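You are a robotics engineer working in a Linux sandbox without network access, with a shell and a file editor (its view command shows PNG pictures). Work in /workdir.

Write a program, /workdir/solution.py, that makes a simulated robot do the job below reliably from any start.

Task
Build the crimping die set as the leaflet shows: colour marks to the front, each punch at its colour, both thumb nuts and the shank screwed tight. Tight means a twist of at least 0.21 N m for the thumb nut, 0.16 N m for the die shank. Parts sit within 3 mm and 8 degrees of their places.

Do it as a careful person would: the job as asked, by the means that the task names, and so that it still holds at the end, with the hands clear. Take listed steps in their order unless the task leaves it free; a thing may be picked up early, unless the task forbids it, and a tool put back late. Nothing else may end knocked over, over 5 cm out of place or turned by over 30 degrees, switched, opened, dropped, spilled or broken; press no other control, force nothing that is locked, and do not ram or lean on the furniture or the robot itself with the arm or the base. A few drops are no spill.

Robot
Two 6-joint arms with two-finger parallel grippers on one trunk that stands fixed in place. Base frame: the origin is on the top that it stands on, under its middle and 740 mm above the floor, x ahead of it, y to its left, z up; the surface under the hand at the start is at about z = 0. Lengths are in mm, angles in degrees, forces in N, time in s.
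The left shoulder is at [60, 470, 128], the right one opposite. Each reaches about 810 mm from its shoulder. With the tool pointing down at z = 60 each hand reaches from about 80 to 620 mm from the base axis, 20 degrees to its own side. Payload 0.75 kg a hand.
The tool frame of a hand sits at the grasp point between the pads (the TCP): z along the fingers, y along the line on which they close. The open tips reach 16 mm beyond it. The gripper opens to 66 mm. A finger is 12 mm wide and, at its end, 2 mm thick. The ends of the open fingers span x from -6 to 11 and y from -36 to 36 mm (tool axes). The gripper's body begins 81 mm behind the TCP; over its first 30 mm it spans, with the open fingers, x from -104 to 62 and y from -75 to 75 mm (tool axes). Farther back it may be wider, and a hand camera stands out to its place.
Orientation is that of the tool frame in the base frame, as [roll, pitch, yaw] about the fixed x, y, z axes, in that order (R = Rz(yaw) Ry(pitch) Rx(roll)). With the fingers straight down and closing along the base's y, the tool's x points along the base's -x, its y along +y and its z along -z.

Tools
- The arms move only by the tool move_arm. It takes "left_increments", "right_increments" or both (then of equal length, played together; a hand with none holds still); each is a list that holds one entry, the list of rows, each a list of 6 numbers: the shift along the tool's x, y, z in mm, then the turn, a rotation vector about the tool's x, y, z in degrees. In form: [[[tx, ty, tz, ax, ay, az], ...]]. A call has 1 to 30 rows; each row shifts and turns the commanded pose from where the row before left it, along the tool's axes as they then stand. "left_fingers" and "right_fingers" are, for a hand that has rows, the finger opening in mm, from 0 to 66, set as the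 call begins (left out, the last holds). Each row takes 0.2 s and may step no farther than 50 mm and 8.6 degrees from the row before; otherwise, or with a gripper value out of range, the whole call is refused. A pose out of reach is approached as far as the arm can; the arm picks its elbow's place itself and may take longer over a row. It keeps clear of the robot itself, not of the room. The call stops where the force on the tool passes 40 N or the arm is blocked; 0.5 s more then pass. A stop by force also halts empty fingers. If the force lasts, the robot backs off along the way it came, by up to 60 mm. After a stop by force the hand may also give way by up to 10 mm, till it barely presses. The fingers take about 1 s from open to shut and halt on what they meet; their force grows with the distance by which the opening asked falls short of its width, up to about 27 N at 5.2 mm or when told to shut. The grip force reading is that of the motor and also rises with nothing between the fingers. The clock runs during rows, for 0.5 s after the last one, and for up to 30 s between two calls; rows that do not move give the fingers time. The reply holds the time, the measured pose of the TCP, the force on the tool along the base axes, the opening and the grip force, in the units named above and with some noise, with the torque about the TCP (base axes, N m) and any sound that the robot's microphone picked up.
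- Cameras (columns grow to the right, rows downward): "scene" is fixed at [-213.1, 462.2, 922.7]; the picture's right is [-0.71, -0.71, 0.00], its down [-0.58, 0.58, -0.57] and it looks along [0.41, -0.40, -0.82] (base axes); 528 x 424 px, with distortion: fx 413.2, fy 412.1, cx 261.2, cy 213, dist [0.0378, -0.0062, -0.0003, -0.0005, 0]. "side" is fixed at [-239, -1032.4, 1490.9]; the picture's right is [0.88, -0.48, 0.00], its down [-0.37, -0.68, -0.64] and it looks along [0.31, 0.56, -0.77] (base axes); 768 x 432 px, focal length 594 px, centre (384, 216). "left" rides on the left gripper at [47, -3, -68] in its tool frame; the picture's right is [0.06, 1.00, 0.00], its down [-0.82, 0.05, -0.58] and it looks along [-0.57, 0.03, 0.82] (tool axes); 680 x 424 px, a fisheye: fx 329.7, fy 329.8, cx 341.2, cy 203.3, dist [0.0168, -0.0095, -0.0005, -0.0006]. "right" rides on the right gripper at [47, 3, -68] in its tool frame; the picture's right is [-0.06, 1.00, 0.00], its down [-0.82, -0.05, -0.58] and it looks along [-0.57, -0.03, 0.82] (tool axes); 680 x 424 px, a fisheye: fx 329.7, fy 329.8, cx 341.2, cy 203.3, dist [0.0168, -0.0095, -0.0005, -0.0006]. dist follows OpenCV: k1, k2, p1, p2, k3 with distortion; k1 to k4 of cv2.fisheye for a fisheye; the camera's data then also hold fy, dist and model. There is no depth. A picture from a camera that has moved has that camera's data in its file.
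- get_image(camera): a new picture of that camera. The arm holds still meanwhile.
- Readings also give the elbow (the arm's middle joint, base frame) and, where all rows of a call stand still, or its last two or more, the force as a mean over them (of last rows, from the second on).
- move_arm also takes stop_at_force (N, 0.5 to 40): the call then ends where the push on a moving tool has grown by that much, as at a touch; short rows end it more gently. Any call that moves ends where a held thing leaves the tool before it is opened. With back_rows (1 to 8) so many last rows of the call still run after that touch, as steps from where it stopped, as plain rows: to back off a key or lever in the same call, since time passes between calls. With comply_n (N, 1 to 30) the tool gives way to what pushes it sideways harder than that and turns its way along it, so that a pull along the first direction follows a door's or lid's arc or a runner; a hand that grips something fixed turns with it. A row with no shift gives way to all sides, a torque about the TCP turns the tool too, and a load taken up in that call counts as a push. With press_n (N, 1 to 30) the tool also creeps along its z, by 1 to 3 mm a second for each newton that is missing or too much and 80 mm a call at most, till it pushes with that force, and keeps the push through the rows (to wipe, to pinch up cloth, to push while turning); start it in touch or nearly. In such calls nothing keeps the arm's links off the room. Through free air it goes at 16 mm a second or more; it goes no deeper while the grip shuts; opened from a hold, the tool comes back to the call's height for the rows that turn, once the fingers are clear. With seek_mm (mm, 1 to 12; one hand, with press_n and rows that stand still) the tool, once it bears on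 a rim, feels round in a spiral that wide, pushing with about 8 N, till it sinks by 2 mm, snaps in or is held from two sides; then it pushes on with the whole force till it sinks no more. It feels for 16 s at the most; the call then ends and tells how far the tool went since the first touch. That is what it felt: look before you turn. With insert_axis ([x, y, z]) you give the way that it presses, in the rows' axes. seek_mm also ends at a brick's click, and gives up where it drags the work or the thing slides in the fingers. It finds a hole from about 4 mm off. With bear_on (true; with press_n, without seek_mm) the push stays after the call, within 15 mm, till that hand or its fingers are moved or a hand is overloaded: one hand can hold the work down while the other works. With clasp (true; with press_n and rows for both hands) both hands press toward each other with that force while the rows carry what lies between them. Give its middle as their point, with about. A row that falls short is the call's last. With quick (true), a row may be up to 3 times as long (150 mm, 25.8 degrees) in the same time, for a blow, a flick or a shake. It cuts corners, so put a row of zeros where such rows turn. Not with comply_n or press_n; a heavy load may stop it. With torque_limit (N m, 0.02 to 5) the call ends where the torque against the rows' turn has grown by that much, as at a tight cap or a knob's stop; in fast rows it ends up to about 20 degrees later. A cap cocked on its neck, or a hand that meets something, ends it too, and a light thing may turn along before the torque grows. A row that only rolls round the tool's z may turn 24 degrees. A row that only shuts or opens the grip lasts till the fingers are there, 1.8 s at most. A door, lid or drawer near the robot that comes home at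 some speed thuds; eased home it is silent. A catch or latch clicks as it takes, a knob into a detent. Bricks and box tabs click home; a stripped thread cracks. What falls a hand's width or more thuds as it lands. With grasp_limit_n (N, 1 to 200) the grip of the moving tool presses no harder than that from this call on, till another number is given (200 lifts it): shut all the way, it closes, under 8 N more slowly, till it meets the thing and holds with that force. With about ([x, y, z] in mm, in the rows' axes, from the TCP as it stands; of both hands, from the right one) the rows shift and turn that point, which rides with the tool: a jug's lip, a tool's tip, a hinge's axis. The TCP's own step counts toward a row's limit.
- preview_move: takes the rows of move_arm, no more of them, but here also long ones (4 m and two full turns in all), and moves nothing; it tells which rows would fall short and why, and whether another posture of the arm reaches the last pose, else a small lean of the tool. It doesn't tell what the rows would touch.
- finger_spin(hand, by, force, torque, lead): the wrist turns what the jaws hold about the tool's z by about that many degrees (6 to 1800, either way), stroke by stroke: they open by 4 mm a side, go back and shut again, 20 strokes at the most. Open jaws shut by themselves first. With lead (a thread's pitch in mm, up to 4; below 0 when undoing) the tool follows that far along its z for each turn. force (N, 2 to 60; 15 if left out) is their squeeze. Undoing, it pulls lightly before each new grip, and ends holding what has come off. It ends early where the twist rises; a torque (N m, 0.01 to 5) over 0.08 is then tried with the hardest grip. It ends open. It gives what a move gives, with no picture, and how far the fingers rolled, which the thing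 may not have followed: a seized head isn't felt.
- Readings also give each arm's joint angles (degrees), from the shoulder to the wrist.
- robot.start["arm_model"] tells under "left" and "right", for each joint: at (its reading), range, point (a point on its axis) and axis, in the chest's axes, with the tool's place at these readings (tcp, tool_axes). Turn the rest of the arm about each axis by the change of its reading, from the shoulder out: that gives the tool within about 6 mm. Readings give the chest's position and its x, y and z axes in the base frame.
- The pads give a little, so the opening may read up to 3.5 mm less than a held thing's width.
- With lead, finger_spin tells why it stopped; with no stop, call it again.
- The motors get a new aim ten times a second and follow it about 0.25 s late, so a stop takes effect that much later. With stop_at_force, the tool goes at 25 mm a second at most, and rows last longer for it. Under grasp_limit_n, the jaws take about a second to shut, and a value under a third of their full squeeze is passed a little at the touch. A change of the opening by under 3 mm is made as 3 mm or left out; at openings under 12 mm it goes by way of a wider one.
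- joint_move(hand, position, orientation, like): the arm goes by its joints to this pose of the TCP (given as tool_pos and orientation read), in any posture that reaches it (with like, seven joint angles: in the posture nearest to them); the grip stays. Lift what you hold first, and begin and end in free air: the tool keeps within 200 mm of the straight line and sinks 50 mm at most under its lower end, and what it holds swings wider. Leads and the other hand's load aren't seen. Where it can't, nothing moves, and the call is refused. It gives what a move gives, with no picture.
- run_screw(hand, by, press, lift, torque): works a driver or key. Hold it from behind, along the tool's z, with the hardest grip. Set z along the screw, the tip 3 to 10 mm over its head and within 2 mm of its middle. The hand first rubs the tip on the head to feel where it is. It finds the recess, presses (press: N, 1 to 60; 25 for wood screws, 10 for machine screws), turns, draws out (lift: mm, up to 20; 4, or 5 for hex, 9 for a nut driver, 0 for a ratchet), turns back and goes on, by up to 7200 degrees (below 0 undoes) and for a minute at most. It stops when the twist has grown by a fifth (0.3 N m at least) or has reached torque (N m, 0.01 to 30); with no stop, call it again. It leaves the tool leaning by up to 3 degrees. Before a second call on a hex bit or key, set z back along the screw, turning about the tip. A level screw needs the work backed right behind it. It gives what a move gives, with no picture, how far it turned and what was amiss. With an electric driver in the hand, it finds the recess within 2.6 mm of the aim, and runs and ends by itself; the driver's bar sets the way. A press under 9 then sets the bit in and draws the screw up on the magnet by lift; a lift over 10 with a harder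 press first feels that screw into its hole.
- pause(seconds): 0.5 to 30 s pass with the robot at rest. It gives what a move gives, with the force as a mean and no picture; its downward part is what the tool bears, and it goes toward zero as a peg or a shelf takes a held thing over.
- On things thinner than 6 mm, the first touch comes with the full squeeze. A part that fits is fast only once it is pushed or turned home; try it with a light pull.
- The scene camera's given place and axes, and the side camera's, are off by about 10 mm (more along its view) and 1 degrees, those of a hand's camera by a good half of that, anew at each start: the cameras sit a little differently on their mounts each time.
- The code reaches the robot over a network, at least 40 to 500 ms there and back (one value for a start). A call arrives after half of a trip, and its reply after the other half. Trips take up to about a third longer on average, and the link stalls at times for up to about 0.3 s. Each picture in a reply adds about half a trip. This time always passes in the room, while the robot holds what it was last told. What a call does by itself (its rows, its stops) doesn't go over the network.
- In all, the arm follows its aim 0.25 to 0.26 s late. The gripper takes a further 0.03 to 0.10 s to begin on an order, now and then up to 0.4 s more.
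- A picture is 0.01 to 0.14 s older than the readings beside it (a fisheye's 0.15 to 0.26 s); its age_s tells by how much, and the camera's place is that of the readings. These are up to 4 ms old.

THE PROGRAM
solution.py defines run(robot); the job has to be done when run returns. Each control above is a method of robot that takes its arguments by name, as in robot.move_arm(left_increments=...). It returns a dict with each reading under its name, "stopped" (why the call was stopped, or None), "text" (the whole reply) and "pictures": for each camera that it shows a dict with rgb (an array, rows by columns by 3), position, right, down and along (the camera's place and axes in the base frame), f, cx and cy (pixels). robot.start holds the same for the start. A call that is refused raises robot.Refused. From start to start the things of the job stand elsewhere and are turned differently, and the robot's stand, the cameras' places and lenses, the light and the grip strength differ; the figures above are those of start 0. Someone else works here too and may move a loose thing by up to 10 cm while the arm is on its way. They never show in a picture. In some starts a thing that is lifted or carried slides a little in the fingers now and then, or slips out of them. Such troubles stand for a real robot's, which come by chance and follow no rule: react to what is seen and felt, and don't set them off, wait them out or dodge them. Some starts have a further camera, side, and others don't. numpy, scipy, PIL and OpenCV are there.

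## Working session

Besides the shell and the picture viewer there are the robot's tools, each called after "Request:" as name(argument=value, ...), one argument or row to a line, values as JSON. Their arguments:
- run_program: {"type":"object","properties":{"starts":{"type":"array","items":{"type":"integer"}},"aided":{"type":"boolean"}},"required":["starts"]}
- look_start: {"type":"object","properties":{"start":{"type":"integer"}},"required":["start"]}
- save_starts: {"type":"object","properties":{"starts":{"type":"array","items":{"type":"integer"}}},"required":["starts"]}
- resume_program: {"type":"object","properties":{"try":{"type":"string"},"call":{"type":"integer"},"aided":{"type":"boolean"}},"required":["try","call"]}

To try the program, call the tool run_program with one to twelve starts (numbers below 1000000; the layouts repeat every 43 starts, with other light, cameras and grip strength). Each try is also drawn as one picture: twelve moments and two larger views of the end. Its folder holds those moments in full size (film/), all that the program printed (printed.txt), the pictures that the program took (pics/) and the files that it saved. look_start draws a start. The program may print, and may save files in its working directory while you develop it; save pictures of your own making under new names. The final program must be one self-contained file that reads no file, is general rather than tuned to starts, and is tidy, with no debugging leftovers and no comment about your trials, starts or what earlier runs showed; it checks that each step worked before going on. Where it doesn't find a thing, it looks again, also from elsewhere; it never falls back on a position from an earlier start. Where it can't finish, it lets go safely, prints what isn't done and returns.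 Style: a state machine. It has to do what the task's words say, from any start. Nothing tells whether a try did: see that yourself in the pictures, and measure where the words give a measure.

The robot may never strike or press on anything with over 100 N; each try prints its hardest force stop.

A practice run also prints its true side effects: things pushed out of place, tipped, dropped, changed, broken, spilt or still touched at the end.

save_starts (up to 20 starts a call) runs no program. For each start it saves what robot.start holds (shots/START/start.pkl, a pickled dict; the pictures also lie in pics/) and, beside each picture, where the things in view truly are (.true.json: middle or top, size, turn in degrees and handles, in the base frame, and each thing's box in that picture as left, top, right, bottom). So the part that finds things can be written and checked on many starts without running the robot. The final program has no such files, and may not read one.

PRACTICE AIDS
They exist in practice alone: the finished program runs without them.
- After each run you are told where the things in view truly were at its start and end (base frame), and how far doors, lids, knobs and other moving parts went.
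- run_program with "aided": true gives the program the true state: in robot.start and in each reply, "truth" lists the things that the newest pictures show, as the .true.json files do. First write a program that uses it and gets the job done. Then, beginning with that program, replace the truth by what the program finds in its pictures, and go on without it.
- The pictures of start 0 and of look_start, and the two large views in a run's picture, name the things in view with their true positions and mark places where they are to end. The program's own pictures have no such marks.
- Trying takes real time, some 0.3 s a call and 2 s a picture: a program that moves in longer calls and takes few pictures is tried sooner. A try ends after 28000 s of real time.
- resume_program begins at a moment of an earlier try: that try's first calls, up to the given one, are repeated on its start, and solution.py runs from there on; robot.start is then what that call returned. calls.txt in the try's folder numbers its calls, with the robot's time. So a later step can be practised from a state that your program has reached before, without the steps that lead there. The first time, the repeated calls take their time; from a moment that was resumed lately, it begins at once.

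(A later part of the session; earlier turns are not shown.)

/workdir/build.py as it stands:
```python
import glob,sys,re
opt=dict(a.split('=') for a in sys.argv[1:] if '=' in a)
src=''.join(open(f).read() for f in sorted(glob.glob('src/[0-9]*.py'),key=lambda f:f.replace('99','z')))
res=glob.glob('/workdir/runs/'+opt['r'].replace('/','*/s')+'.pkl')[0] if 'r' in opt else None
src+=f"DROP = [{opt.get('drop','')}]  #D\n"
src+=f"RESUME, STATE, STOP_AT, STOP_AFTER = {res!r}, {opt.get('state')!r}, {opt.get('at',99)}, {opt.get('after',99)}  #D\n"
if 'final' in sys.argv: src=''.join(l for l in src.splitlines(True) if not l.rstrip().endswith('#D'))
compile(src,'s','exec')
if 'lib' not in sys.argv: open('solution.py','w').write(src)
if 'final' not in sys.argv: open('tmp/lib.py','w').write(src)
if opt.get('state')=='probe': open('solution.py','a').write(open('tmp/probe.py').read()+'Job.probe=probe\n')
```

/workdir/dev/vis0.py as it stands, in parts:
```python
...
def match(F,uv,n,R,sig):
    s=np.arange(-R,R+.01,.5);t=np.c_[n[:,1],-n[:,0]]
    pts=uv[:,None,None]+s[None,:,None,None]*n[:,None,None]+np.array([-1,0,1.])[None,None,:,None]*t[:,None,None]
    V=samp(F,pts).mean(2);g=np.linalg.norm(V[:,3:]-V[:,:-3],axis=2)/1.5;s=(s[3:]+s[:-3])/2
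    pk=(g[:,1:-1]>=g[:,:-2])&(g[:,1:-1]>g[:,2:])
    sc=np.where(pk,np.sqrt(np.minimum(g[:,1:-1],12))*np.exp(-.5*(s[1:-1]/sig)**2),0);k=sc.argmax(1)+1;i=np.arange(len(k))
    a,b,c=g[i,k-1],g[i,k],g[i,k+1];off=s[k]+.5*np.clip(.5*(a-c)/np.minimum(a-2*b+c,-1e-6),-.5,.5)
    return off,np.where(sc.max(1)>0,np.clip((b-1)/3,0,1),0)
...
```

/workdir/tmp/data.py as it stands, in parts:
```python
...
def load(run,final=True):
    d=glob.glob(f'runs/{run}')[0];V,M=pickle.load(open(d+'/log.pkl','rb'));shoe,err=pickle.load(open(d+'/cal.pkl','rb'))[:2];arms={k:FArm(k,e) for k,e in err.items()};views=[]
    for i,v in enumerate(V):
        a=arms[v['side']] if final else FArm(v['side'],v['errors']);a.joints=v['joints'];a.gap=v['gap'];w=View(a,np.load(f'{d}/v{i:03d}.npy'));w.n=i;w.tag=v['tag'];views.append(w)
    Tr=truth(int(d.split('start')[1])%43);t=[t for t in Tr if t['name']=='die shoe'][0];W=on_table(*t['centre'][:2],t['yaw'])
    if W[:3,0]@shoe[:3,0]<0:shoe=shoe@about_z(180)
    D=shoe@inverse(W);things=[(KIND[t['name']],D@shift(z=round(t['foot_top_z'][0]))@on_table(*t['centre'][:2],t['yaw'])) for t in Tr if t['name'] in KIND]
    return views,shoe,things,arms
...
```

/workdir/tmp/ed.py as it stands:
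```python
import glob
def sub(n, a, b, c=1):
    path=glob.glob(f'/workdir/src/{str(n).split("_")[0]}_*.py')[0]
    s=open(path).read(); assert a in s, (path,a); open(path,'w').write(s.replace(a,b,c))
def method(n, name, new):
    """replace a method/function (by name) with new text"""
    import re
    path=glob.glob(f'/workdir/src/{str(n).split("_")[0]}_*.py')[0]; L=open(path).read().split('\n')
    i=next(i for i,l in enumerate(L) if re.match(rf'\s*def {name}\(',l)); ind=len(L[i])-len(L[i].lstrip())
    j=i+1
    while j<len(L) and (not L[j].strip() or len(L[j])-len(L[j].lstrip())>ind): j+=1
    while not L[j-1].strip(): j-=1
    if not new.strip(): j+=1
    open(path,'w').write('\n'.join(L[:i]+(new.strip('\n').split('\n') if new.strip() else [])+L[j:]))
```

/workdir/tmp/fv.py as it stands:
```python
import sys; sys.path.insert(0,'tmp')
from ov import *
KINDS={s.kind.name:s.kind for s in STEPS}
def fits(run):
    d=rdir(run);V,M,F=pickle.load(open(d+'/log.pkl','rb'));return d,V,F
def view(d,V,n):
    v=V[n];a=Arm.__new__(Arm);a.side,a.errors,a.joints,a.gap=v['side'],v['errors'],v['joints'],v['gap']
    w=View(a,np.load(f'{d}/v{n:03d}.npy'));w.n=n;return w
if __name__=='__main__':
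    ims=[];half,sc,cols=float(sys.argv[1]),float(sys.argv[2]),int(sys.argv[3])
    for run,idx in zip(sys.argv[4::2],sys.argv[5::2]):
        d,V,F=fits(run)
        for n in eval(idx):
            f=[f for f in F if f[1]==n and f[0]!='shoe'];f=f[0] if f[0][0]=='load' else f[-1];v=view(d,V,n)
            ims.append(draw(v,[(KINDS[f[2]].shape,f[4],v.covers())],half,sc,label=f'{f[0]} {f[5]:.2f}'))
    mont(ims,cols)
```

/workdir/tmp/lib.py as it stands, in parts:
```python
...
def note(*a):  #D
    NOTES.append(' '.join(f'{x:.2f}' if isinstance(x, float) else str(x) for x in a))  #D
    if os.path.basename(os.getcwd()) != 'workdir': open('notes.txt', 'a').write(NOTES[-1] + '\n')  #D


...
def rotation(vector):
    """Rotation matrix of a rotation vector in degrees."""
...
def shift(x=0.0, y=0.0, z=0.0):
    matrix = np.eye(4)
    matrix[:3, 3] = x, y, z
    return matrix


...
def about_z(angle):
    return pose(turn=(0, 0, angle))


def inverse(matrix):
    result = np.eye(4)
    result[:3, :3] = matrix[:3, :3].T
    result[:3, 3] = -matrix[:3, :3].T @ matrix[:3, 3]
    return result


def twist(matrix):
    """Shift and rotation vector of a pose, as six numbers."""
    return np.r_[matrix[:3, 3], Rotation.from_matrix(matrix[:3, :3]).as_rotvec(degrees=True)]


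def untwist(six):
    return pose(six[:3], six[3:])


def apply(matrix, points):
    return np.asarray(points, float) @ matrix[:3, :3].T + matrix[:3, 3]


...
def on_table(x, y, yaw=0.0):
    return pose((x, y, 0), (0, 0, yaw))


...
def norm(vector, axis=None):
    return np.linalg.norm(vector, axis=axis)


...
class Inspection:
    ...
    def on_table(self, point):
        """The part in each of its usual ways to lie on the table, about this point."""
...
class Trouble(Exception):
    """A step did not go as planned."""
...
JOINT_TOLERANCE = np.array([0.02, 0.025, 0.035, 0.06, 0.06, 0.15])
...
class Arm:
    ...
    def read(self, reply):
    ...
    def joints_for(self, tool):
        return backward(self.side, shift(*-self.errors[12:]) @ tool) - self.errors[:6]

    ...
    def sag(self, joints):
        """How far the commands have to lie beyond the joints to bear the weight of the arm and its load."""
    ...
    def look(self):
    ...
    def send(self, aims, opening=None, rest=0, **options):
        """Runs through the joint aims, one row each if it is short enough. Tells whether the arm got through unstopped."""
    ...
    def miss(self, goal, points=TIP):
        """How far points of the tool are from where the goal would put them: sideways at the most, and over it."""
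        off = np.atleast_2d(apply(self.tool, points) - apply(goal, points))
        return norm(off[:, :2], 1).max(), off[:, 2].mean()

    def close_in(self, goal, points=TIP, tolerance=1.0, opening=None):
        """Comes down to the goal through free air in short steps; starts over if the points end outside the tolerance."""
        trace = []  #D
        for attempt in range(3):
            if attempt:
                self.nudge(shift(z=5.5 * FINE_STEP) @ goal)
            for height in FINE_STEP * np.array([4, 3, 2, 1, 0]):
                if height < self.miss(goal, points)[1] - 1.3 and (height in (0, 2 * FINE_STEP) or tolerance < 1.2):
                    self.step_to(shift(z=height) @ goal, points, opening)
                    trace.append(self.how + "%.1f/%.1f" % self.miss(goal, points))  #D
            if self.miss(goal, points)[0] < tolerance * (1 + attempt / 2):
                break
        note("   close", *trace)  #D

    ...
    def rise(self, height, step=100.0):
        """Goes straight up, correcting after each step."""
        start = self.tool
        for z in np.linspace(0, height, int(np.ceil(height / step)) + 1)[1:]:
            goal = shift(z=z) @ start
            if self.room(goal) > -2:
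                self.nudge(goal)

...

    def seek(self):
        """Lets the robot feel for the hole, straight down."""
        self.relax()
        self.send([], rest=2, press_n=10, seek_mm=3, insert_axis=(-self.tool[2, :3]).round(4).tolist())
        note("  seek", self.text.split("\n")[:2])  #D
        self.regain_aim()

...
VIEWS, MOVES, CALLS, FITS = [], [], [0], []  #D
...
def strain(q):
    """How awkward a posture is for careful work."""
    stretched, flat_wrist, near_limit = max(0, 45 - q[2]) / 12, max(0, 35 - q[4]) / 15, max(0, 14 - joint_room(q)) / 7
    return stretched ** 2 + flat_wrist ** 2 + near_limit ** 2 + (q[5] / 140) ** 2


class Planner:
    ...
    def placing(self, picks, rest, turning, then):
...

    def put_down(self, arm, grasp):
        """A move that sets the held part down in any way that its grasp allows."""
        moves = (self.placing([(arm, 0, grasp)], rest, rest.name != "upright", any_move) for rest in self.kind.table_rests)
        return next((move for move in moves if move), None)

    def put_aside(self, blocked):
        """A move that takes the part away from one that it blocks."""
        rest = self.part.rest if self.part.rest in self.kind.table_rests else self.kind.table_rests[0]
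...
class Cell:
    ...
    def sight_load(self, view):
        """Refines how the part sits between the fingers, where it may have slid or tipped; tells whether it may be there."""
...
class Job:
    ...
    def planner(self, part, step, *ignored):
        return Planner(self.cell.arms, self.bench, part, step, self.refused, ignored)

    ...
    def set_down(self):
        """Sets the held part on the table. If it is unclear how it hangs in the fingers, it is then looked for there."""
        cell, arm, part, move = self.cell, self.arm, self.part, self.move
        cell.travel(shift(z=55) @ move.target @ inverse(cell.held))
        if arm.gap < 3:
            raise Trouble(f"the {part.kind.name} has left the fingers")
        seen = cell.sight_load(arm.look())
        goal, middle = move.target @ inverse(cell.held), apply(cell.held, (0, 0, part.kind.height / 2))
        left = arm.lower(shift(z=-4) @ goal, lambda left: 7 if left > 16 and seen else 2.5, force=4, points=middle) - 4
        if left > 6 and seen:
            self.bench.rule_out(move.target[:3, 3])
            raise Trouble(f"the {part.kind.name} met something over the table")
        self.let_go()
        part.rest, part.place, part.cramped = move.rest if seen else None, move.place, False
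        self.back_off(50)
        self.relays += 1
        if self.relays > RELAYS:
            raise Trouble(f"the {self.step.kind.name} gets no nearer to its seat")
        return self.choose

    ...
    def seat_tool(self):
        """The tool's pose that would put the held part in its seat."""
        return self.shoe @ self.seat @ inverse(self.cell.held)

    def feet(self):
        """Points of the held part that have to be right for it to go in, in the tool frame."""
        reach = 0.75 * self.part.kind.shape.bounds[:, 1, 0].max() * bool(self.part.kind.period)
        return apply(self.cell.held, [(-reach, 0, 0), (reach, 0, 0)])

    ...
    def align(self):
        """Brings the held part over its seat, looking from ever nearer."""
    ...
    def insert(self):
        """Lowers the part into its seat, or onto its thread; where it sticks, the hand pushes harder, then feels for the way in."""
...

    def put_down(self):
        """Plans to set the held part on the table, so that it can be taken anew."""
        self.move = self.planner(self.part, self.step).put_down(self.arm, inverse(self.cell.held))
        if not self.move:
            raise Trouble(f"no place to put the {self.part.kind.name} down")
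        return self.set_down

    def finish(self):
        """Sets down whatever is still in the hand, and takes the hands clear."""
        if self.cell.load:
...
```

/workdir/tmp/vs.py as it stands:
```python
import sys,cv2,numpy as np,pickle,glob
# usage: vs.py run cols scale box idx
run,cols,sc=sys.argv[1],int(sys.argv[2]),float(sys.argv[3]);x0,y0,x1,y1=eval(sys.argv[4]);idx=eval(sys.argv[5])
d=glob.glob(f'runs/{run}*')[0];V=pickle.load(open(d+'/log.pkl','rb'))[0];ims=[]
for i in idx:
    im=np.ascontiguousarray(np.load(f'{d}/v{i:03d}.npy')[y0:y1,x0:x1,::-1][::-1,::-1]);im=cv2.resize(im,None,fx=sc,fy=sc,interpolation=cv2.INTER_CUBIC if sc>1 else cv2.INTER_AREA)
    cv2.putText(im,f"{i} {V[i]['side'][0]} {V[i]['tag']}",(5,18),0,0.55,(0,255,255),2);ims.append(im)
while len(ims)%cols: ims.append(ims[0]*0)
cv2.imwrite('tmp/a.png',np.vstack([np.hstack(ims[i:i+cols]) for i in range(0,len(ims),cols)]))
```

View /workdir/tmp/a.png

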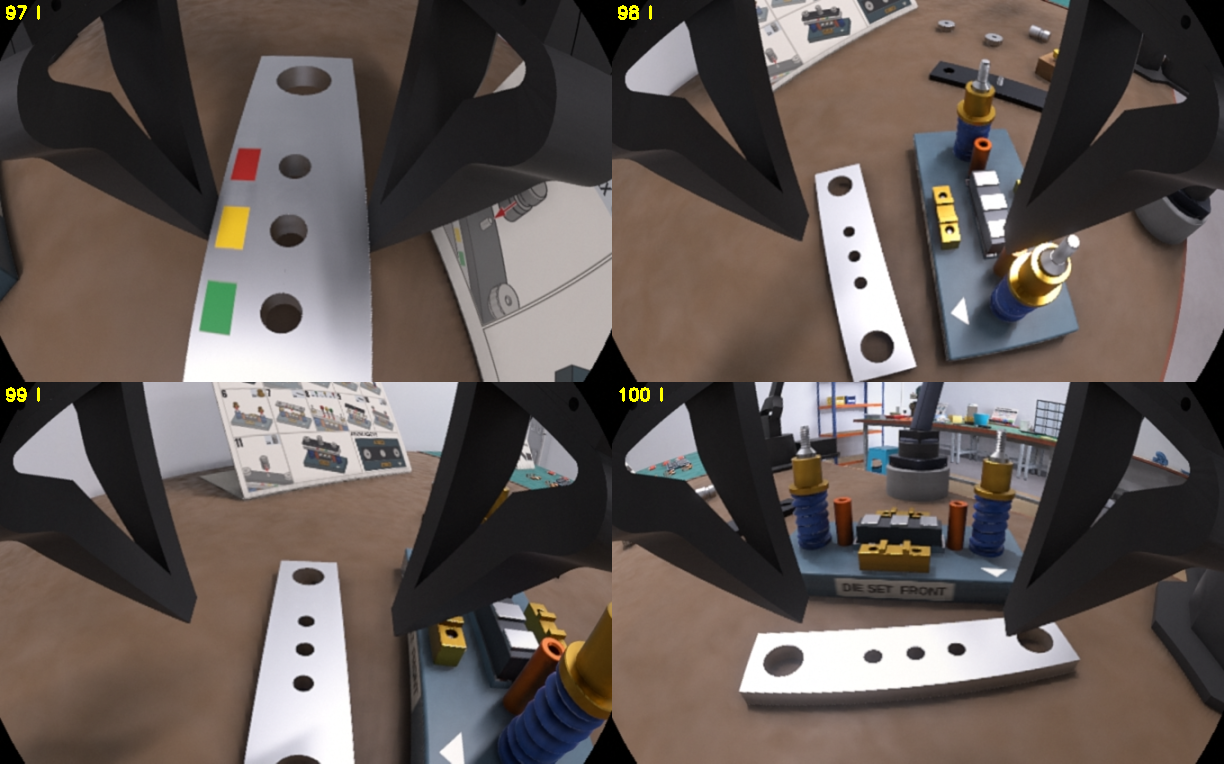

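```bash
cd /workdir && grep -l "held thing left" runs/*/notes.txt; grep -h -A3 "held thing left" runs/0[34]*/notes.txt | grep LOST; grep -h '^  gap' runs/042_start15/notes.txt | cut -c1-140; grep '^  load' runs/042_start15/notes.txt | awk '{$1="";print}' | cut -c1-80 | awk '{ if ($0 ~ /[ -][2-9]\.[0-9] .*\]/) print}' | head; for s in 10 11 12 13 14; do grep -h '^  gap' runs/042_start$s/notes.txt | awk '/ 46.00 /' | cut -c1-140; done; sed -n 515,521p runs/042_start15/calls.txt | cut -c1-250
```

```text
runs/013_start0/notes.txt
runs/014_start2/notes.txt
runs/023_start9/notes.txt
runs/030_start9/notes.txt
runs/032_start9/notes.txt
runs/033_start1/notes.txt
runs/033_start2/notes.txt
runs/034_start0/notes.txt
runs/034_start2/notes.txt
runs/036_start12/notes.txt
runs/042_start15/notes.txt
LOST shank [150.3   0.4  80.5] [  61.5 -147.    80.5]
LOST spring [258.  -34.2 115.1] [ 80.2  36.3 115.1]
LOST guide bush [130.9 120.  124.2] [-94.5 168.9 124.2]
LOST spring [128.7 359.3  46. ] [174.3 528.6  46. ]
LOST guide bush [315.7 174.2 104. ] [238.7 272.9 104. ]
LOST shank [ 380.1 -367.3  135.8] [ 167.2 -312.7  135.8]
LOST thumb nut [ 270.3 -225.9  149.4] [ 81.4  30.1 149.4]
LOST thumb nut [ 269.1 -225.1  149.5] [ 80.4  29.1 149.5]
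LOST punch plate [217.2 217.9 158.7] [ 35.2 -63.8 158.7]
  gap [2.8 5.  4.5 0.9 1.  3. ] 19.80 20.00 28.20 [-0.2  0.2 -0.7 -0.1  0.2 -0. ]
  gap [3.3 4.5 4.7 0.9 1.3 3. ] 13.20 14.00 28.20 [-0.7  1.   0.5  0.  -0.   0.4]
  gap [4.2 6.2 4.4 0.9 1.3 3. ] 13.20 14.00 28.10 [-0.6 -0.7  1.6 -0.2  0.1  0.5]
  gap [4.1 6.4 4.3 1.  0.4 3. ] 13.90 14.58 28.00 [ 0.8 -0.4  1.6 -0.2 -0.2 -0.9]
  gap [4.3 5.8 4.4 1.1 0.5 3. ] 13.90 14.35 28.10 [-0.3 -0.3 -0.4  0.   0.1 -0. ]
  gap [4.2 5.2 4.4 1.1 1.4 3.2] 31.20 30.53 27.90 [ 1.  -0.2  2.1 -0.2 -0.  -1.3]
  gap [4.1 6.3 4.6 1.  1.2 3.7] 29.00 30.53 27.80 [ 0.   0.   2.4 -0.1  0.2 -0.1]
  gap [4.  5.  4.4 0.8 0.5 2.9] 21.60 22.80 28.30 [0.6 0.3 1.  0.  0.2 0.1]
  gap [4.1 6.  4.6 1.  0.9 3.1] 22.70 23.20 28.00 [ 0.2 -0.1  0.2 -0.2  0.4 -0.7]
  gap [4.4 5.  4.7 1.  1.7 3. ] 45.80 46.00 27.60 [-2.6  0.2  2.3 -0.3 -0.2  0.6]
 97 1.34 0.70 1.34 0.70 152 [ 0.1 -0.1 3.5 -1. -0.6 -0.4]
  gap [2.5 6.8 3.  1.3 0.4 3.6] 45.70 46.00 29.30 [ 1.  -0.9  0.4  0.  -0.2  0.5]
  gap [3.7 7.5 5.4 0.4 2.  3.4] 45.70 46.00 28.70 [ 0.6 -0.3  2.4  0.  -0.  -0.3]
  gap [3.6 5.3 4.9 1.2 1.2 3.9] 45.50 46.00 28.60 [ 1.1 -0.4  0.8  0.2 -0.1 -0.4]
  gap [2.9 7.5 4.5 0.9 0.8 3.6] 45.90 46.00 29.40 [ 0.8 -0.1 -0.  -0.1 -0.1  1. ]
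  gap [3.9 6.4 5.  1.1 1.1 3.2] 45.60 46.00 29.50 [ 0.1 -0.   0.8  0.1  0.  -0. ]
  gap [3.3 4.7 5.2 0.8 1.2 2.8] 45.90 46.00 22.10 [-1.1  0.4  0.2 -0.   0.2  0.4]
  gap [3.3 5.3 4.3 1.1 1.1 3.5] 45.60 46.00 22.20 [ 1.  -0.1  0.1  0.  -0.2 -0.2]
  gap [2.6 6.4 4.1 0.4 1.2 2. ] 45.90 46.00 32.70 [ 0.2 -0.2  1.9 -0.  -0.1 -0.3]
  gap [4.  6.5 4.9 1.  0.4 2.2] 45.60 46.00 32.30 [-0.1  0.8  0.9  0.2  0.4 -0.2]
  gap [2.7 8.4 3.7 0.9 0.4 3.5] 45.80 46.00 32.80 [ 0.5 -0.2  1.1  0.   0.  -0.5]
515 619.2 s move_arm
516 620.1 s move_arm
517 621.5 s move_arm
518 621.6 s get_image
519 626.8 s move_arm
520 628.2 s move_arm
521 629.0 s joint_move
```

```bash
cd /workdir && cat > tmp/t30.py <<'E'
import sys,re; sys.path.insert(0,'tmp')
from fv import *
for run in sys.argv[1:]:
    d,V,F=fits(run);t=open(d+'/notes.txt').read()
    o=[]
    for n,v in enumerate(V):
        T={x['name']:x for x in v['truth'] or []}
        p=next((x for k,x in T.items() if 'punch plate' in k),None);s=next((x for k,x in T.items() if 'shoe' in k),None)
        if p and s and 86<p['centre'][2]<122:
            r=apply(inverse(on_table(*s['centre'][:2],s['yaw'])),p['centre'])
            if norm(r[:2])<12: o.append('%d:(%.1f %.1f %.0f y%d t%d)'%(n,r[0],r[1],r[2]-83,p['yaw']-s['yaw'],p['tilt']))
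    print(run,*o)
E
python tmp/t30.py 034_start0 034_start2 034_start5 040_start1 040_start3 040_start4 040_start6 040_start7 040_start8 042_start10 042_start11 042_start12 042_start13 042_start14; grep -n "PILLAR_X.*=\|PILLAR_TOP.*=" src/2_shapes.py; grep -n -A3 "^PILLARS" src/2_shapes.py; python tmp/vs.py 042_start14 3 0.6 0,0,680,424 "[122,123,124,125,126,132]"
```

```text
034_start0 136:(0.0 0.0 32 y-1 t1)
034_start2 109:(-1.0 1.0 33 y0 t1)
034_start5 107:(0.2 1.0 32 y0 t2)
040_start1 119:(1.4 0.2 32 y0 t1)
040_start3 102:(0.0 0.0 31 y0 t1)
040_start4 120:(0.0 0.0 31 y0 t1) 121:(-1.0 0.3 22 y0 t2)
040_start6 117:(-1.2 0.8 33 y0 t1) 118:(-0.2 1.0 14 y-1 t6)
040_start7 115:(1.0 0.1 31 y0 t1) 116:(2.0 0.1 23 y0 t2) 117:(-4.3 4.8 23 y0 t2) 121:(2.0 0.1 33 y0 t1) 122:(1.0 0.1 23 y0 t2)
040_start8 102:(0.3 0.9 32 y1 t0)
042_start10 119:(2.0 -0.3 32 y1 t1)
042_start11 112:(-0.1 2.0 32 y-1 t1) 113:(0.0 0.0 16 y-1 t5) 114:(0.0 0.0 16 y-1 t6)
042_start12 125:(-0.3 -1.0 32 y1 t1)
042_start13 111:(1.0 0.0 30 y0 t1)
042_start14 125:(-0.8 1.2 30 y0 t2) 126:(-1.8 1.3 22 y0 t1) 127:(-4.8 -4.2 23 y0 t1) 131:(-1.0 0.2 31 y0 t1) 132:(-2.0 0.3 11 y1 t7) 133:(-2.0 0.3 11 y1 t7) 134:(-2.1 -0.6 12 y0 t8) 138:(-2.0 0.3 30 y-1 t1) 139:(-2.1 -0.6 22 y0 t0) 140:(-4.8 -4.2 23 y0 t2)
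193:PILLAR_X, PILLAR_SHOULDER, PILLAR_TOP = 76.0, 106.0, 125.5
249:PILLARS = Shape().rod(7.8, SHOE_TOP, PILLAR_TOP, -PILLAR_X).rod(7.8, SHOE_TOP, PILLAR_TOP, PILLAR_X)
250-SHOE_BLOCK = Shape().box(110, 52, 1.7, SHOE_TOP)
251-MAST = Shape().rod(52, 0, 50).rod(46, 50, 120).rod(30, 120, 900)
252-ARM_BASES = sum((Shape().rod(106, 0, 20, x, y).rod(72, 20, 190, x, y) for x, y, _ in SHOULDER.values()), Shape())
```

View /workdir/tmp/a.png

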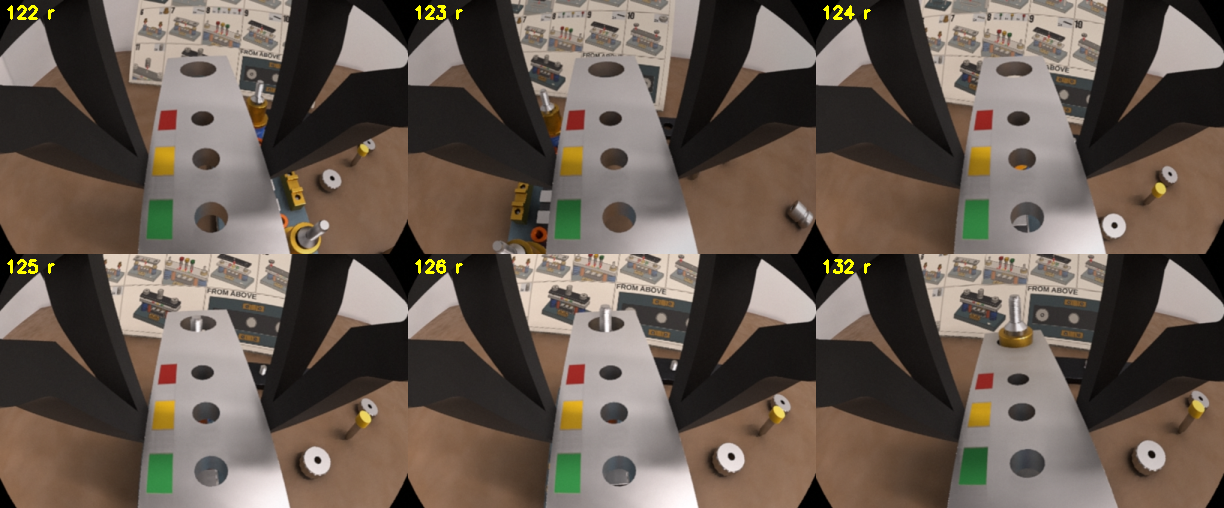

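```bash
cd /workdir && cat > tmp/t31.py <<'E'
import sys,re,collections,numpy as np
R=collections.defaultdict(list);S=collections.defaultdict(list)
for run in sys.argv[1:]:
    t=open(f'runs/{run}/notes.txt').read()
    for blk in re.split(r'\n(?=plan )',t)[1:]:
        k=re.match(r'plan (.*?) (upright|lying|on |askew|upside)',blk).group(1);k=k.split()[-1] if 'plate' not in k else k
        for m in re.finditer(r'== insert.*?\n(.*?)(?=\n==)',blk,re.S):
            L=[tuple(map(float,x)) for x in re.findall(r'  left (\S+) (\S+)',m.group(1))]
            if not L: continue
            bad='TROUBLE' in m.group(1)
            if not bad: R[k].append(L[-1][1])
            if len(L)>1 or bad: S[k].append(run.split('t')[-1]+':'+'>'.join('%.1f/%.0f'%x for x in L)+('s' if 'seek' in m.group(1) else '')+('!' if bad else ''))
for k,v in R.items(): print(k,len(v),np.percentile(v,[0,25,50,75,100]).round(1),*S[k])
E
python tmp/t31.py 034_start0 034_start2 034_start5 040_start1 040_start3 040_start4 040_start6 040_start7 040_start8 042_start1{0,1,2,3,4,5}; grep '^TROUBLE' -B7 runs/042_start1{0,1,2}/notes.txt | grep -v '^--' | cut -d/ -f2- | sed 's/042_start//;s/notes.txt//' | cut -c1-170 | grep -v 'close\|load' | head -40
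```

```text
anvil 15 [-0.   0.5  0.7  1.3  2.7] 1:0.4/5>0.2/5>0.1/1s 4:0.8/5>10.0/7s! 8:1.1/4>0.5/-0 11:7.9/7!
guide 30 [-1.5 -0.8 -0.4  0.3  1.4]
post 30 [-0.7  0.   0.3  0.7  1.5]
spring 30 [-0.5  0.4  0.9  1.5  2.5] 3:0.5/82>1.2/1
bush 30 [0.1 0.9 1.4 1.7 2.7] 7:1.9/25>1.9/25>0.9/2s
punch plate 13 [-0.   1.1  1.4  1.7  2. ] 4:0.1/24>1.6/2s 6:0.9/17>1.1/1 7:0.3/25>7.4/25s! 7:0.2/24>2.1/2s 11:1.5/16>1.8/16>2.2/-0s 14:0.5/24>6.4/25s! 14:2.3/13>2.3/13>2.5/14s! 14:2.2/24>6.1/25s!
punch 39 [-2.2 -1.6 -0.7  0.2  3.6]
top plate 13 [-1.6 -0.8 -0.5  0.   0.8]
nut 25 [ 7.4  7.9  8.2  8.8 11.1] 0:0.2/16>2.5/8 5:0.3/15>2.0/10 6:0.7/16>2.6/7s 11:2.0/16! 11:3.1/16>3.0/16>0.5/8s
shank 12 [-2.5  6.9  7.   7.3  8.1]
10/-== next_step t=246 calls=147
10/-== choose t=246 calls=147
10/-plan strip guide upright [172.8  41. ] right 5.24 None [ 223.4 -152.9   22. ] [ 61.3  10.5 113.8   2.8  54.3  52.1]
10/-== approach t=246 calls=147
10/-  part 43 strip guide upright 0.90 0.85 102 [-0.2  0.5  1.2  0.5 -0.3  0.7]
10/-  part 44 strip guide upright 0.00 0.00 101 [0. 0. 0. 0. 0. 0.]
10/:TROUBLE the strip guide is no longer seen under the fingers
10/-== recover t=255 calls=152
10/-== choose t=260 calls=157
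10/-plan strip guide upright [172.4  40.6] right 5.24 None [ 223.4 -152.9   22. ] [ 61.3  10.5 113.8   2.8  54.3  52.1]
10/-== approach t=260 calls=157
10/-  part 45 strip guide upright 0.00 0.00 102 [0. 0. 0. 0. 0. 0.]
10/:TROUBLE the strip guide is not where it was
11/-  shoe 36 0.60 139 [-0.3 -0.3  0.1  0.2  0.  -0.1]
11/-== insert t=189 calls=95
11/-   lower n8.1/9.4:11
11/-  left 7.89 6.80
11/:TROUBLE the anvil sticks 8 mm beside its seat and 7 mm over it
11/-   lower g0.2/16.0:2 g0.7/10.1:2 g0.8/4.2:3 g0.8/1.1:2 g0.8/-1.1:2
11/-  gap [2.6 7.5 4.5 1.2 1.  3.1] 21.60 23.19 28.90 [ 0.2 -0.8  1.7  0.2  0.4  0.4]
11/-== lift t=702 calls=529
11/-== set_down t=704 calls=532
11/-   lower n0.6/55.9:-1 n0.3/49.1:1 g0.7/42.7:1 g0.4/34.8:1 g1.5/27.4:1 g0.5/21.0:0 g0.7/13.9:0 g0.9/10.9:0 g0.3/10.1:4 g0.3/10.1:8
11/:TROUBLE the guide bush met something over the table
11/-  shoe 169 0.71 79 [-0.6  0.6  0.7  0.   0.1 -0. ]
11/-== insert t=1434 calls=1055
11/-   lower g2.2/19.5:6
11/-  left 2.03 16.40
11/:TROUBLE the thumb nut sticks 2 mm beside its seat and 16 mm over it
12/-  shoe 78 0.71 283 [-0.5 -0.1  0.1 -0.4  0.3  0.1]
12/-  seated 78 stop post 0.71 51 [-0.4  0.5  1.6 -0.7 -0.4]
12/-== next_step t=570 calls=393
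12/-== choose t=570 calls=393
12/-plan spring upright [278.6 108.6] left 4.25 None [198.9 -81.2  22. ] [-76.2  39.9  61.7   0.2  68.4  -6.3]
12/-== approach t=570 calls=393
12/-  part 79 spring upright 0.00 0.03 71 [-8.2 -1.8 -0.8 -0.5  2.6 -1. ]
12/:TROUBLE the spring is not where it was
```

```bash
cd /workdir && grep -m1 -B14 'anvil sticks' runs/042_start11/notes.txt | cut -c1-260; echo; grep -B12 -A14 'bush met' runs/042_start11/notes.txt | cut -c1-200; grep -l '  left .* -2.4\|  left .* -2.5' runs/0{34,40,42}*/notes.txt
```

```text
  gap [2.9 5.  4.5 0.9 1.  3. ] 19.80 20.00 29.40 [-0.3 -0.5  0.1 -0.   0.2  0.3]
== lift t=171 calls=83
  load 34 1.41 0.81 1.41 0.81 103 [-0.1 -0.1 -0.1 -0.  -0.1 -0. ]
== align t=174 calls=86
  load 35 1.19 0.79 1.19 0.79 103 [ 0.   0.  -0.   0.   0.1 -0.1]
  shoe 35 0.59 137 [ 0.1  0.4  0.3  0.4  0.1 -0.3]
   close n2.4/-3.9 n8.0/-9.1
  load 36 1.25 0.79 1.25 0.79 92 [ 0.2  0.   1.6 -0.5  2.4 -0.1]
  shoe 36 0.60 139 [-0.3 -0.3  0.1  0.2  0.  -0.1]
   close
== insert t=189 calls=95
   lower n8.1/9.4:11
  load 37 1.23 0.72 1.23 0.72 92 [ 0.1  0.  -0.3 -0.4  1.1  0.1]
  left 7.89 6.80
TROUBLE the anvil sticks 8 mm beside its seat and 7 mm over it

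  part 95 guide bush upright 0.67 0.62 99 [ 0.1 -0.8  3.   0.5 -0.1  0. ]
   close n1.0/4.2 g0.1/-0.5
  part 96 guide bush upright 0.69 0.74 98 [-0.6  0.6  1.9  0.6  0.2  0. ]
   close g0.8/2.2 g0.2/0.1
== grasp t=695 calls=523
   lower g0.2/16.0:2 g0.7/10.1:2 g0.8/4.2:3 g0.8/1.1:2 g0.8/-1.1:2
  gap [2.6 7.5 4.5 1.2 1.  3.1] 21.60 23.19 28.90 [ 0.2 -0.8  1.7  0.2  0.4  0.4]
== lift t=702 calls=529
  load 97 1.49 0.80 1.49 0.80 83 [ 0.3 -0.  -0.8 -0.6 -1.3 -0.1]
== set_down t=704 calls=532
  load 98 1.41 0.71 1.41 0.71 82 [-0.   0.  -0.  -0.1 -0.2 -0. ]
   lower n0.6/55.9:-1 n0.3/49.1:1 g0.7/42.7:1 g0.4/34.8:1 g1.5/27.4:1 g0.5/21.0:0 g0.7/13.9:0 g0.9/10.9:0 g0.3/10.1:4 g0.3/10.1:8
TROUBLE the guide bush met something over the table
== recover t=720 calls=544
== put_down t=729 calls=552
== set_down t=729 calls=552
  load 99 1.41 0.71 1.41 0.71 82 [-0.2  0.1  0.2 -0.4 -0.1 -0.1]
   lower n0.8/57.2:-2 n0.4/50.4:1 g1.0/43.0:1 g1.0/34.7:1 g0.8/28.1:1 g1.3/22.0:1 g0.5/14.2:0 g0.9/13.0:1 g1.2/9.8:1 g1.1/9.3:6
== choose t=750 calls=569
plan guide bush upright [216. -22.] right 4.74 None [ 309.8 -139.1   72. ] [53.7 15.2 95.4 -2.9 70.2 -2.9]
== approach t=750 calls=569
  part 100 guide bush upright 0.85 0.67 97 [-0.1  0.5  0.8  0.  -0.2 -0. ]
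   close n0.6/4.3 g0.6/-0.0
  part 101 guide bush upright 0.90 0.66 95 [-0.7 -0.1  1.  -0.1  0.3 -0. ]
   close g0.8/2.2 g0.4/0.1
== grasp t=764 calls=577
   lower g0.2/16.4:2 g0.1/10.6:2 g0.7/4.4:2 g0.3/1.2:2 g0.4/-1.1:1
runs/040_start6/notes.txt
```

```bash
cd /workdir && grep -m1 '^plan anvil' runs/042_start11/notes.txt; python - <<'E'
import pickle,numpy as np
np.set_printoptions(precision=2,suppress=True,linewidth=200)
V,M,F=pickle.load(open('runs/042_start11/log.pkl','rb'))
for m in M:
    if 172<m[1]<192: print(m[0][0],round(m[1],1),'aim',m[3],'err',m[3]-m[4],'F',m[5],m[8],m[9])
E
grep -A22 -m1 'anvil sticks' runs/042_start11/notes.txt | grep 'close\|lower' | cut -c1-200; grep -B12 -A12 '  left .* -2.[45]' runs/040_start6/notes.txt | cut -c1-150 | head -30
```

```text
plan anvil upright [324.4 259. ] left 11.48 None [313.9 -62.8  22. ] [ -64.2   58.9   26.9   -1.7   93.4 -151.6]
l 172.3 aim [-39.12   6.68 117.3   -1.7   52.89   4.65] err [-0.39 -1.85 -1.18  0.1   0.28 -0.22] F [-0.2  0.5 -6.2] 2 True
l 173.8 aim [-39.12   2.9  114.54  -1.7   59.46   4.65] err [-0.43 -1.54 -1.26 -0.04  0.09 -0.11] F [-0.5  0.  -6.1] 4 True
l 181.0 aim [ -64.22   58.97   19.88   -1.82   98.4  -151.57] err [ 0.2  -2.12  1.14 -0.09 -1.56 -0.16] F [-4.3  7.4 -3. ] 27 True
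l 182.5 aim [ -63.7    57.84   20.31   -2.32   98.   -150.87] err [ 0.17 -1.7  -2.72 -0.17  1.33  0.15] F [  3.7 -10.1  -2.3] 2 True
l 183.8 aim [ -64.44   62.97    8.29   -2.32  105.3  -150.87] err [-0.25  2.55 -8.86 -0.21  4.1   0.13] F [-1.1  3.  -2.9] 3 True
l 185.1 aim [ -63.82   63.22   14.45   -2.34  102.96 -150.87] err [ 0.24  2.15 -6.58 -0.07  3.33 -0.06] F [ 1.9 -5.7  6.3] 3 True
l 186.4 aim [ -64.38   65.87    6.56   -2.1   107.38 -151.57] err [ -0.34   4.49 -13.75   0.06   6.73  -0.65] F [ 4.  -8.   0.1] 3 True
l 188.1 aim [ -64.91   66.85    6.56   -0.59  108.47 -151.68] err [ -0.19   3.82 -10.45   0.29   5.3   -0.34] F [ 1.7 -3.1  5. ] 3 True
l 189.3 aim [ -64.25   66.85    6.56   -0.43  108.47 -150.83] err [ 0.49  3.06 -9.01  0.34  4.44  0.34] F [-0.8 -0.7 -0.8] 3 True
l 190.4 aim [ -64.13   68.33    6.55   -0.36  106.58 -150.83] err [ 0.59  4.82 -9.58  0.27  4.04  0.14] F [-5.1  5.9 10.7] 2 True
   close
   close n7.3/-1.9
   lower n2.4/8.2:7 n1.6/6.5:4 g2.8/6.3:0 g3.0/6.2:7 n1.7/2.8:4 g1.5/2.5:11
   close n0.5/5.2 g0.4/-0.6
== align t=2252 calls=1271
  load 197 1.07 0.75 1.07 0.75 71 [-0.1 -0.   0.   0.1 -0.3  0. ]
  shoe 197 0.65 259 [-0.  -0.3  1.2  0.  -0.1  0.2]
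  seated 197 top plate 0.42 52 [ 0.  -1.8 -0.   0.1  0.1]
   close n1.8/5.1 g0.8/-0.6
  load 198 1.04 0.72 1.04 0.72 71 [ 0.  -0.   0.   0.   0.4  0. ]
  shoe 198 0.67 235 [-0.3  0.7 -0.2  0.7 -0.2 -0. ]
  seated 198 top plate 0.43 47 [ 0.  -0.9 -0.1  0.  -0.2]
   close g0.5/5.9 g0.5/2.8 g1.0/-0.3 n1.3/9.4 g0.1/5.9 g0.3/4.2 g0.3/-0.0
== insert t=2272 calls=1284
   lower g0.4/14.3:1 g0.9/11.7:0 g0.9/9.2:0 g0.8/5.0:0 g0.5/2.7:2 g0.6/0.5:1
  load 199 0.75 0.62 0.75 0.62 60 [ 0.1  0.1  0.  -0.6  0.3 -0. ]
  left 0.56 -2.54
== start_thread t=2280 calls=1291
== run_down t=2288 calls=1294
  shoe 200 0.65 232 [ 0.4 -1.   0.7 -0.8 -0.1 -0.3]
  seated 200 shank 0.18 83 [1.5 2.2 5.4 0.6 0.4]
  regrip 0.51 0.22 25.10 [2.1 3.4 1.9]
  stroke True 113.71 0.04 25.10 [1.6 1.4 3.4]
  shoe 201 0.73 232 [-0.3  0.7 -0.7  1.1  0.2  0.3]
  seated 201 shank 0.15 82 [ 0.2 -0.3  6.8 -0.  -0.2]
  regrip 1.27 -1.50 0.00 [1.  1.1 2.1]
TROUBLE the fingers did not close on the shank
== recover t=2335 calls=1314
== choose t=2338 calls=1316
```

```bash
cd /workdir/tmp && cat > e.py <<'E'
from ed import *
sub(7,"return stretched ** 2 + flat_wrist ** 2","return stretched ** 2 + max(0, 30 - q[2]) ** 2 / 9 + flat_wrist ** 2")
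sub(9,"if left > 6 and seen:","if left > 8.5 and seen:")
method(7,'put_down','''
    def put_down(self, arm, grasp):
        """A move that sets the held part down in any way that its grasp allows, even if the finger tips touch first."""
        moves = (self.placing([(arm, 0, grasp @ shift(z=-slack))], rest, rest.name != "upright", any_move)
                 for slack, rest in product((0, 5), self.kind.table_rests))
        return next((move for move in moves if move), None)
''')
method(9,'put_down','''
    def put_down(self):
        """Plans to set the held part on the table, so that it can be taken anew."""
        move = self.planner(self.part, self.step).put_down(self.arm, inverse(self.cell.held))
        if not move:
            raise Trouble(f"no place to put the {self.part.kind.name} down")
        self.move = move
        return self.set_down
''')
sub(5,'''    def seek(self):''','''    def rub(self, goal, radius):
        """Circles about the goal's vertical, ever wider and then back, so that a load that bears on a rim can drop in."""
        start, turns = self.tool, np.arange(1, 61) / 12
        radii = radius * np.interp(turns, (0, 3, 3.5, 5), (0.15, 1, 1, 0))
        sink = twist(inverse(start) @ goal)
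        path = [self.joints_for(shift(*r * rotation((0, 0, 360 * turn))[:2, 0]) @ start @ untwist(sink * min(1, turn)))
                for r, turn in zip(radii, turns)]
        directions = np.clip(np.diff([self.joints, *path], axis=0) / JOINT_TOLERANCE, -1, 1)
        if not self.send([q + self.sag(q) + self.bias + way * self.friction for q, way in zip(path, directions)]):
            raise Trouble(f"the {self.side} arm was stopped")
        self.direction = np.zeros(6)

    def seek(self):''')
sub(5,'''        for attempt in range(3):
            if attempt:''','''        for attempt in range(5):
            if attempt:''')
sub(5,"tolerance * (1 + attempt / 2):","tolerance * (1 + attempt / 3):")
E
python e.py && cat > probe.py <<'E'

def probe(self):
    self.align()
    arm, step, base, r = self.arm, self.step, self.shoe, np.random.default_rng(1)
    for k in range(12):
        a = r.uniform(0, 6.3); off = np.r_[np.cos(a), np.sin(a)] * (1.0, 1.6, 2.2)[k % 3]; yaw = r.normal() * 0.4
        self.shoe = base @ shift(*off) @ about_z(yaw)
        arm.close_in(shift(z=step.snug + 4) @ self.seat_tool(), self.feet(), tolerance=0.9)
        def truth():
            v = arm.look(); self.cell.sight_load(v); T = {x['name']: x for x in VIEWS[-1]['truth']}
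            p = next(x for k, x in T.items() if 'punch plate' in k)
            return np.r_[apply(inverse(on_table(292, -154, -170)), p['centre']) - (0, 0, 83), p['yaw'] + 170, p['tilt']]
        before = truth()
        arm.rub(shift(z=step.snug - 3.5) @ self.seat_tool(), 3)
        m, f = arm.miss(self.seat_tool(), self.feet()), arm.force
        note("RUB", off, yaw, before, "->", truth(), np.array(m), f)
        self.shoe = base
        arm.rise(16, step=6)
    return None
E
cd .. && grep '^== align' runs/042_start14/notes.txt | tail -3; ls runs/042_start14/s7[45]*.pkl; python build.py r=042_start14/755 state=probe
```

```text
== align t=951 calls=755
== align t=1010 calls=797
== align t=1060 calls=840
runs/042_start14/s748.pkl
runs/042_start14/s752.pkl
runs/042_start14/s755.pkl
```

Request:
resume_program(
  try="042_start14",
  call=755,
  aided=true,
)

```text
start 14: the program ran to its end; ended at 1269 s after 200 calls; force stops 0; side effects: die punch plate is still touched; picture: runs/043_start14/film.png
truly, at the start (base frame, mm): die shoe middle [292.0, -154.0, 63.0], turned -170.0 degrees; anvil middle [438.0, 194.0, 12.0], turned -167.0 degrees; strip guide middle [418.0, 340.0, 10.0], turned -156.0 degrees; stop post middle [151.0, 210.0, 20.0], turned 34.0 degrees; die spring middle [538.0, 280.0, 25.0], turned 164.0 degrees; guide bush middle [254.0, 338.0, 14.0], turned 88.0 degrees; strip guide middle [172.0, -13.0, 10.0], turned 20.0 degrees; stop post middle [209.0, 123.0, 20.0], turned -170.0 degrees; die spring middle [206.0, 222.0, 25.0], turned -95.0 degrees; guide bush middle [288.0, 117.0, 14.0], turned 58.0 degrees; punch plate middle [396.0, 34.0, 6.0], turned -98.0 degrees; wire punch middle [178.0, -339.0, 26.0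], turned -52.0 degrees; sleeve punch middle [359.0, -326.0, 22.0], turned 33.0 degrees; trim punch middle [152.0, -306.0, 26.0], turned -52.0 degrees; top plate middle [454.0, -220.0, 11.0], turned -90.0 degrees; thumb nut middle [323.0, -265.0, 8.0], turned 160.0 degrees
truly, at the end (base frame, mm): die shoe middle [292.0, -154.0, 63.0], turned -170.0 degrees; anvil middle [292.0, -154.0, 34.0], turned 10.0 degrees; strip guide middle [286.0, -117.0, 32.0], turned -170.0 degrees; stop post middle [245.0, -162.0, 42.0], turned 158.0 degrees; die spring middle [217.0, -168.0, 47.0], turned 85.0 degrees; guide bush middle [367.0, -141.0, 86.0], turned 54.0 degrees; strip guide middle [299.0, -192.0, 32.0], turned 10.0 degrees; stop post middle [340.0, -146.0, 42.0], turned 126.0 degrees; die spring middle [367.0, -141.0, 47.0], turned -125.0 degrees; guide bush middle [217.0, -167.0, 86.0], turned 55.0 degrees; punch plate middle [296.0, -153.0, 120.0], turned -170.0 degrees; wire punch middle [178.0, -339.0, 26.0], turned -52.0 degrees; sleeve punch middle [359.0, -326.0, 22.0], turned 33.0 degrees; trim punch middle [152.0, -306.0, 26.0], turned -52.0 degrees; top plate middle [454.0, -220.0, 11.0], turned -90.0 degrees; thumb nut middle [323.0, -265.0, 8.0], turned 160.0 degrees
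Not done: punch plate, red punch, yellow punch, green punch, top plate, thumb nut, thumb nut, shank
```

```bash
cd /workdir && grep '^RUB\|^TROUBLE\|^STOPPED' runs/043_start14/notes.txt | cut -c1-200
```

```text
RUB [-1.  -0.1] 0.33 [-3.   0.5 24.   0.   1. ] -> [-3.3 -1.4 23.   0.   0. ] [ 2.7 24.4] [-1.5 -1.6 -0.4]
RUB [1.  1.3] -0.52 [-0.6  2.1 24.  -1.   1. ] -> [ 1.3  1.8 17.   0.   4. ] [ 1.7 18.2] [ 0.3  0.4 -3.1]
RUB [-0.8  2. ] 0.18 [-2.6  2.5 24.  -1.   1. ] -> [-1.8  1.3 17.   0.   1. ] [ 1.2 18.9] [ 2.3  2.9 -2.2]
RUB [ 0.5 -0.9] 0.23 [-1.2 -0.8 25.   0.   1. ] -> [-1.2 -0.8 17.   0.   1. ] [ 0.5 18.7] [ 1.5  1.1 -2.3]
RUB [-1.5 -0.5] 0.12 [-3.1 -0.5 24.   0.   1. ] -> [-4.5 -2.3 22.   0.   0. ] [ 2.8 24.1] [0.6 0.3 2.2]
RUB [ 0.1 -2.2] 0.22 [-1.2 -0.8 23.   0.   1. ] -> [-2.3 -1.6 16.   0.   3. ] [ 0.5 18.5] [ 1.   0.9 -2.9]
RUB [-0.5  0.9] -0.07 [-1.   0.2 24.   0.   1. ] -> [-1.8  1.3 16.   0.   1. ] [ 0.7 17.6] [-0.9 -1.3 -4.5]
RUB [-0.5  1.5] 0.24 [-2.6  2.5 23.   0.   1. ] -> [-1.6  2.3 16.   0.   3. ] [ 1.  18.4] [ 0.3  0.7 -4. ]
RUB [1.5 1.6] -0.12 [-0.8  1.2 24.   0.   1. ] -> [ 1.3  1.8 16.   0.   1. ] [ 2.1 17.4] [ 0.1 -0.9 -4.3]
RUB [0.3 1. ] -0.10 [-1.8  1.3 24.   0.   1. ] -> [-0.8  1.2 16.  -1.   1. ] [ 1.3 17.3] [-0.4 -1.4 -2.3]
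RUB [ 0.  -1.6] -0.11 [-1.3 -1.8 24.  -1.   1. ] -> [-2.5 -2.6 22.   0.   1. ] [ 1.8 24.1] [-0.1 -0.7  1.5]
RUB [-2.2  0.2] 0.40 [-3.   0.5 24.   0.   1. ] -> [-4.3 -1.3 22.   0.   1. ] [ 2.4 24.3] [-0.1 -1.7  0.1]
```

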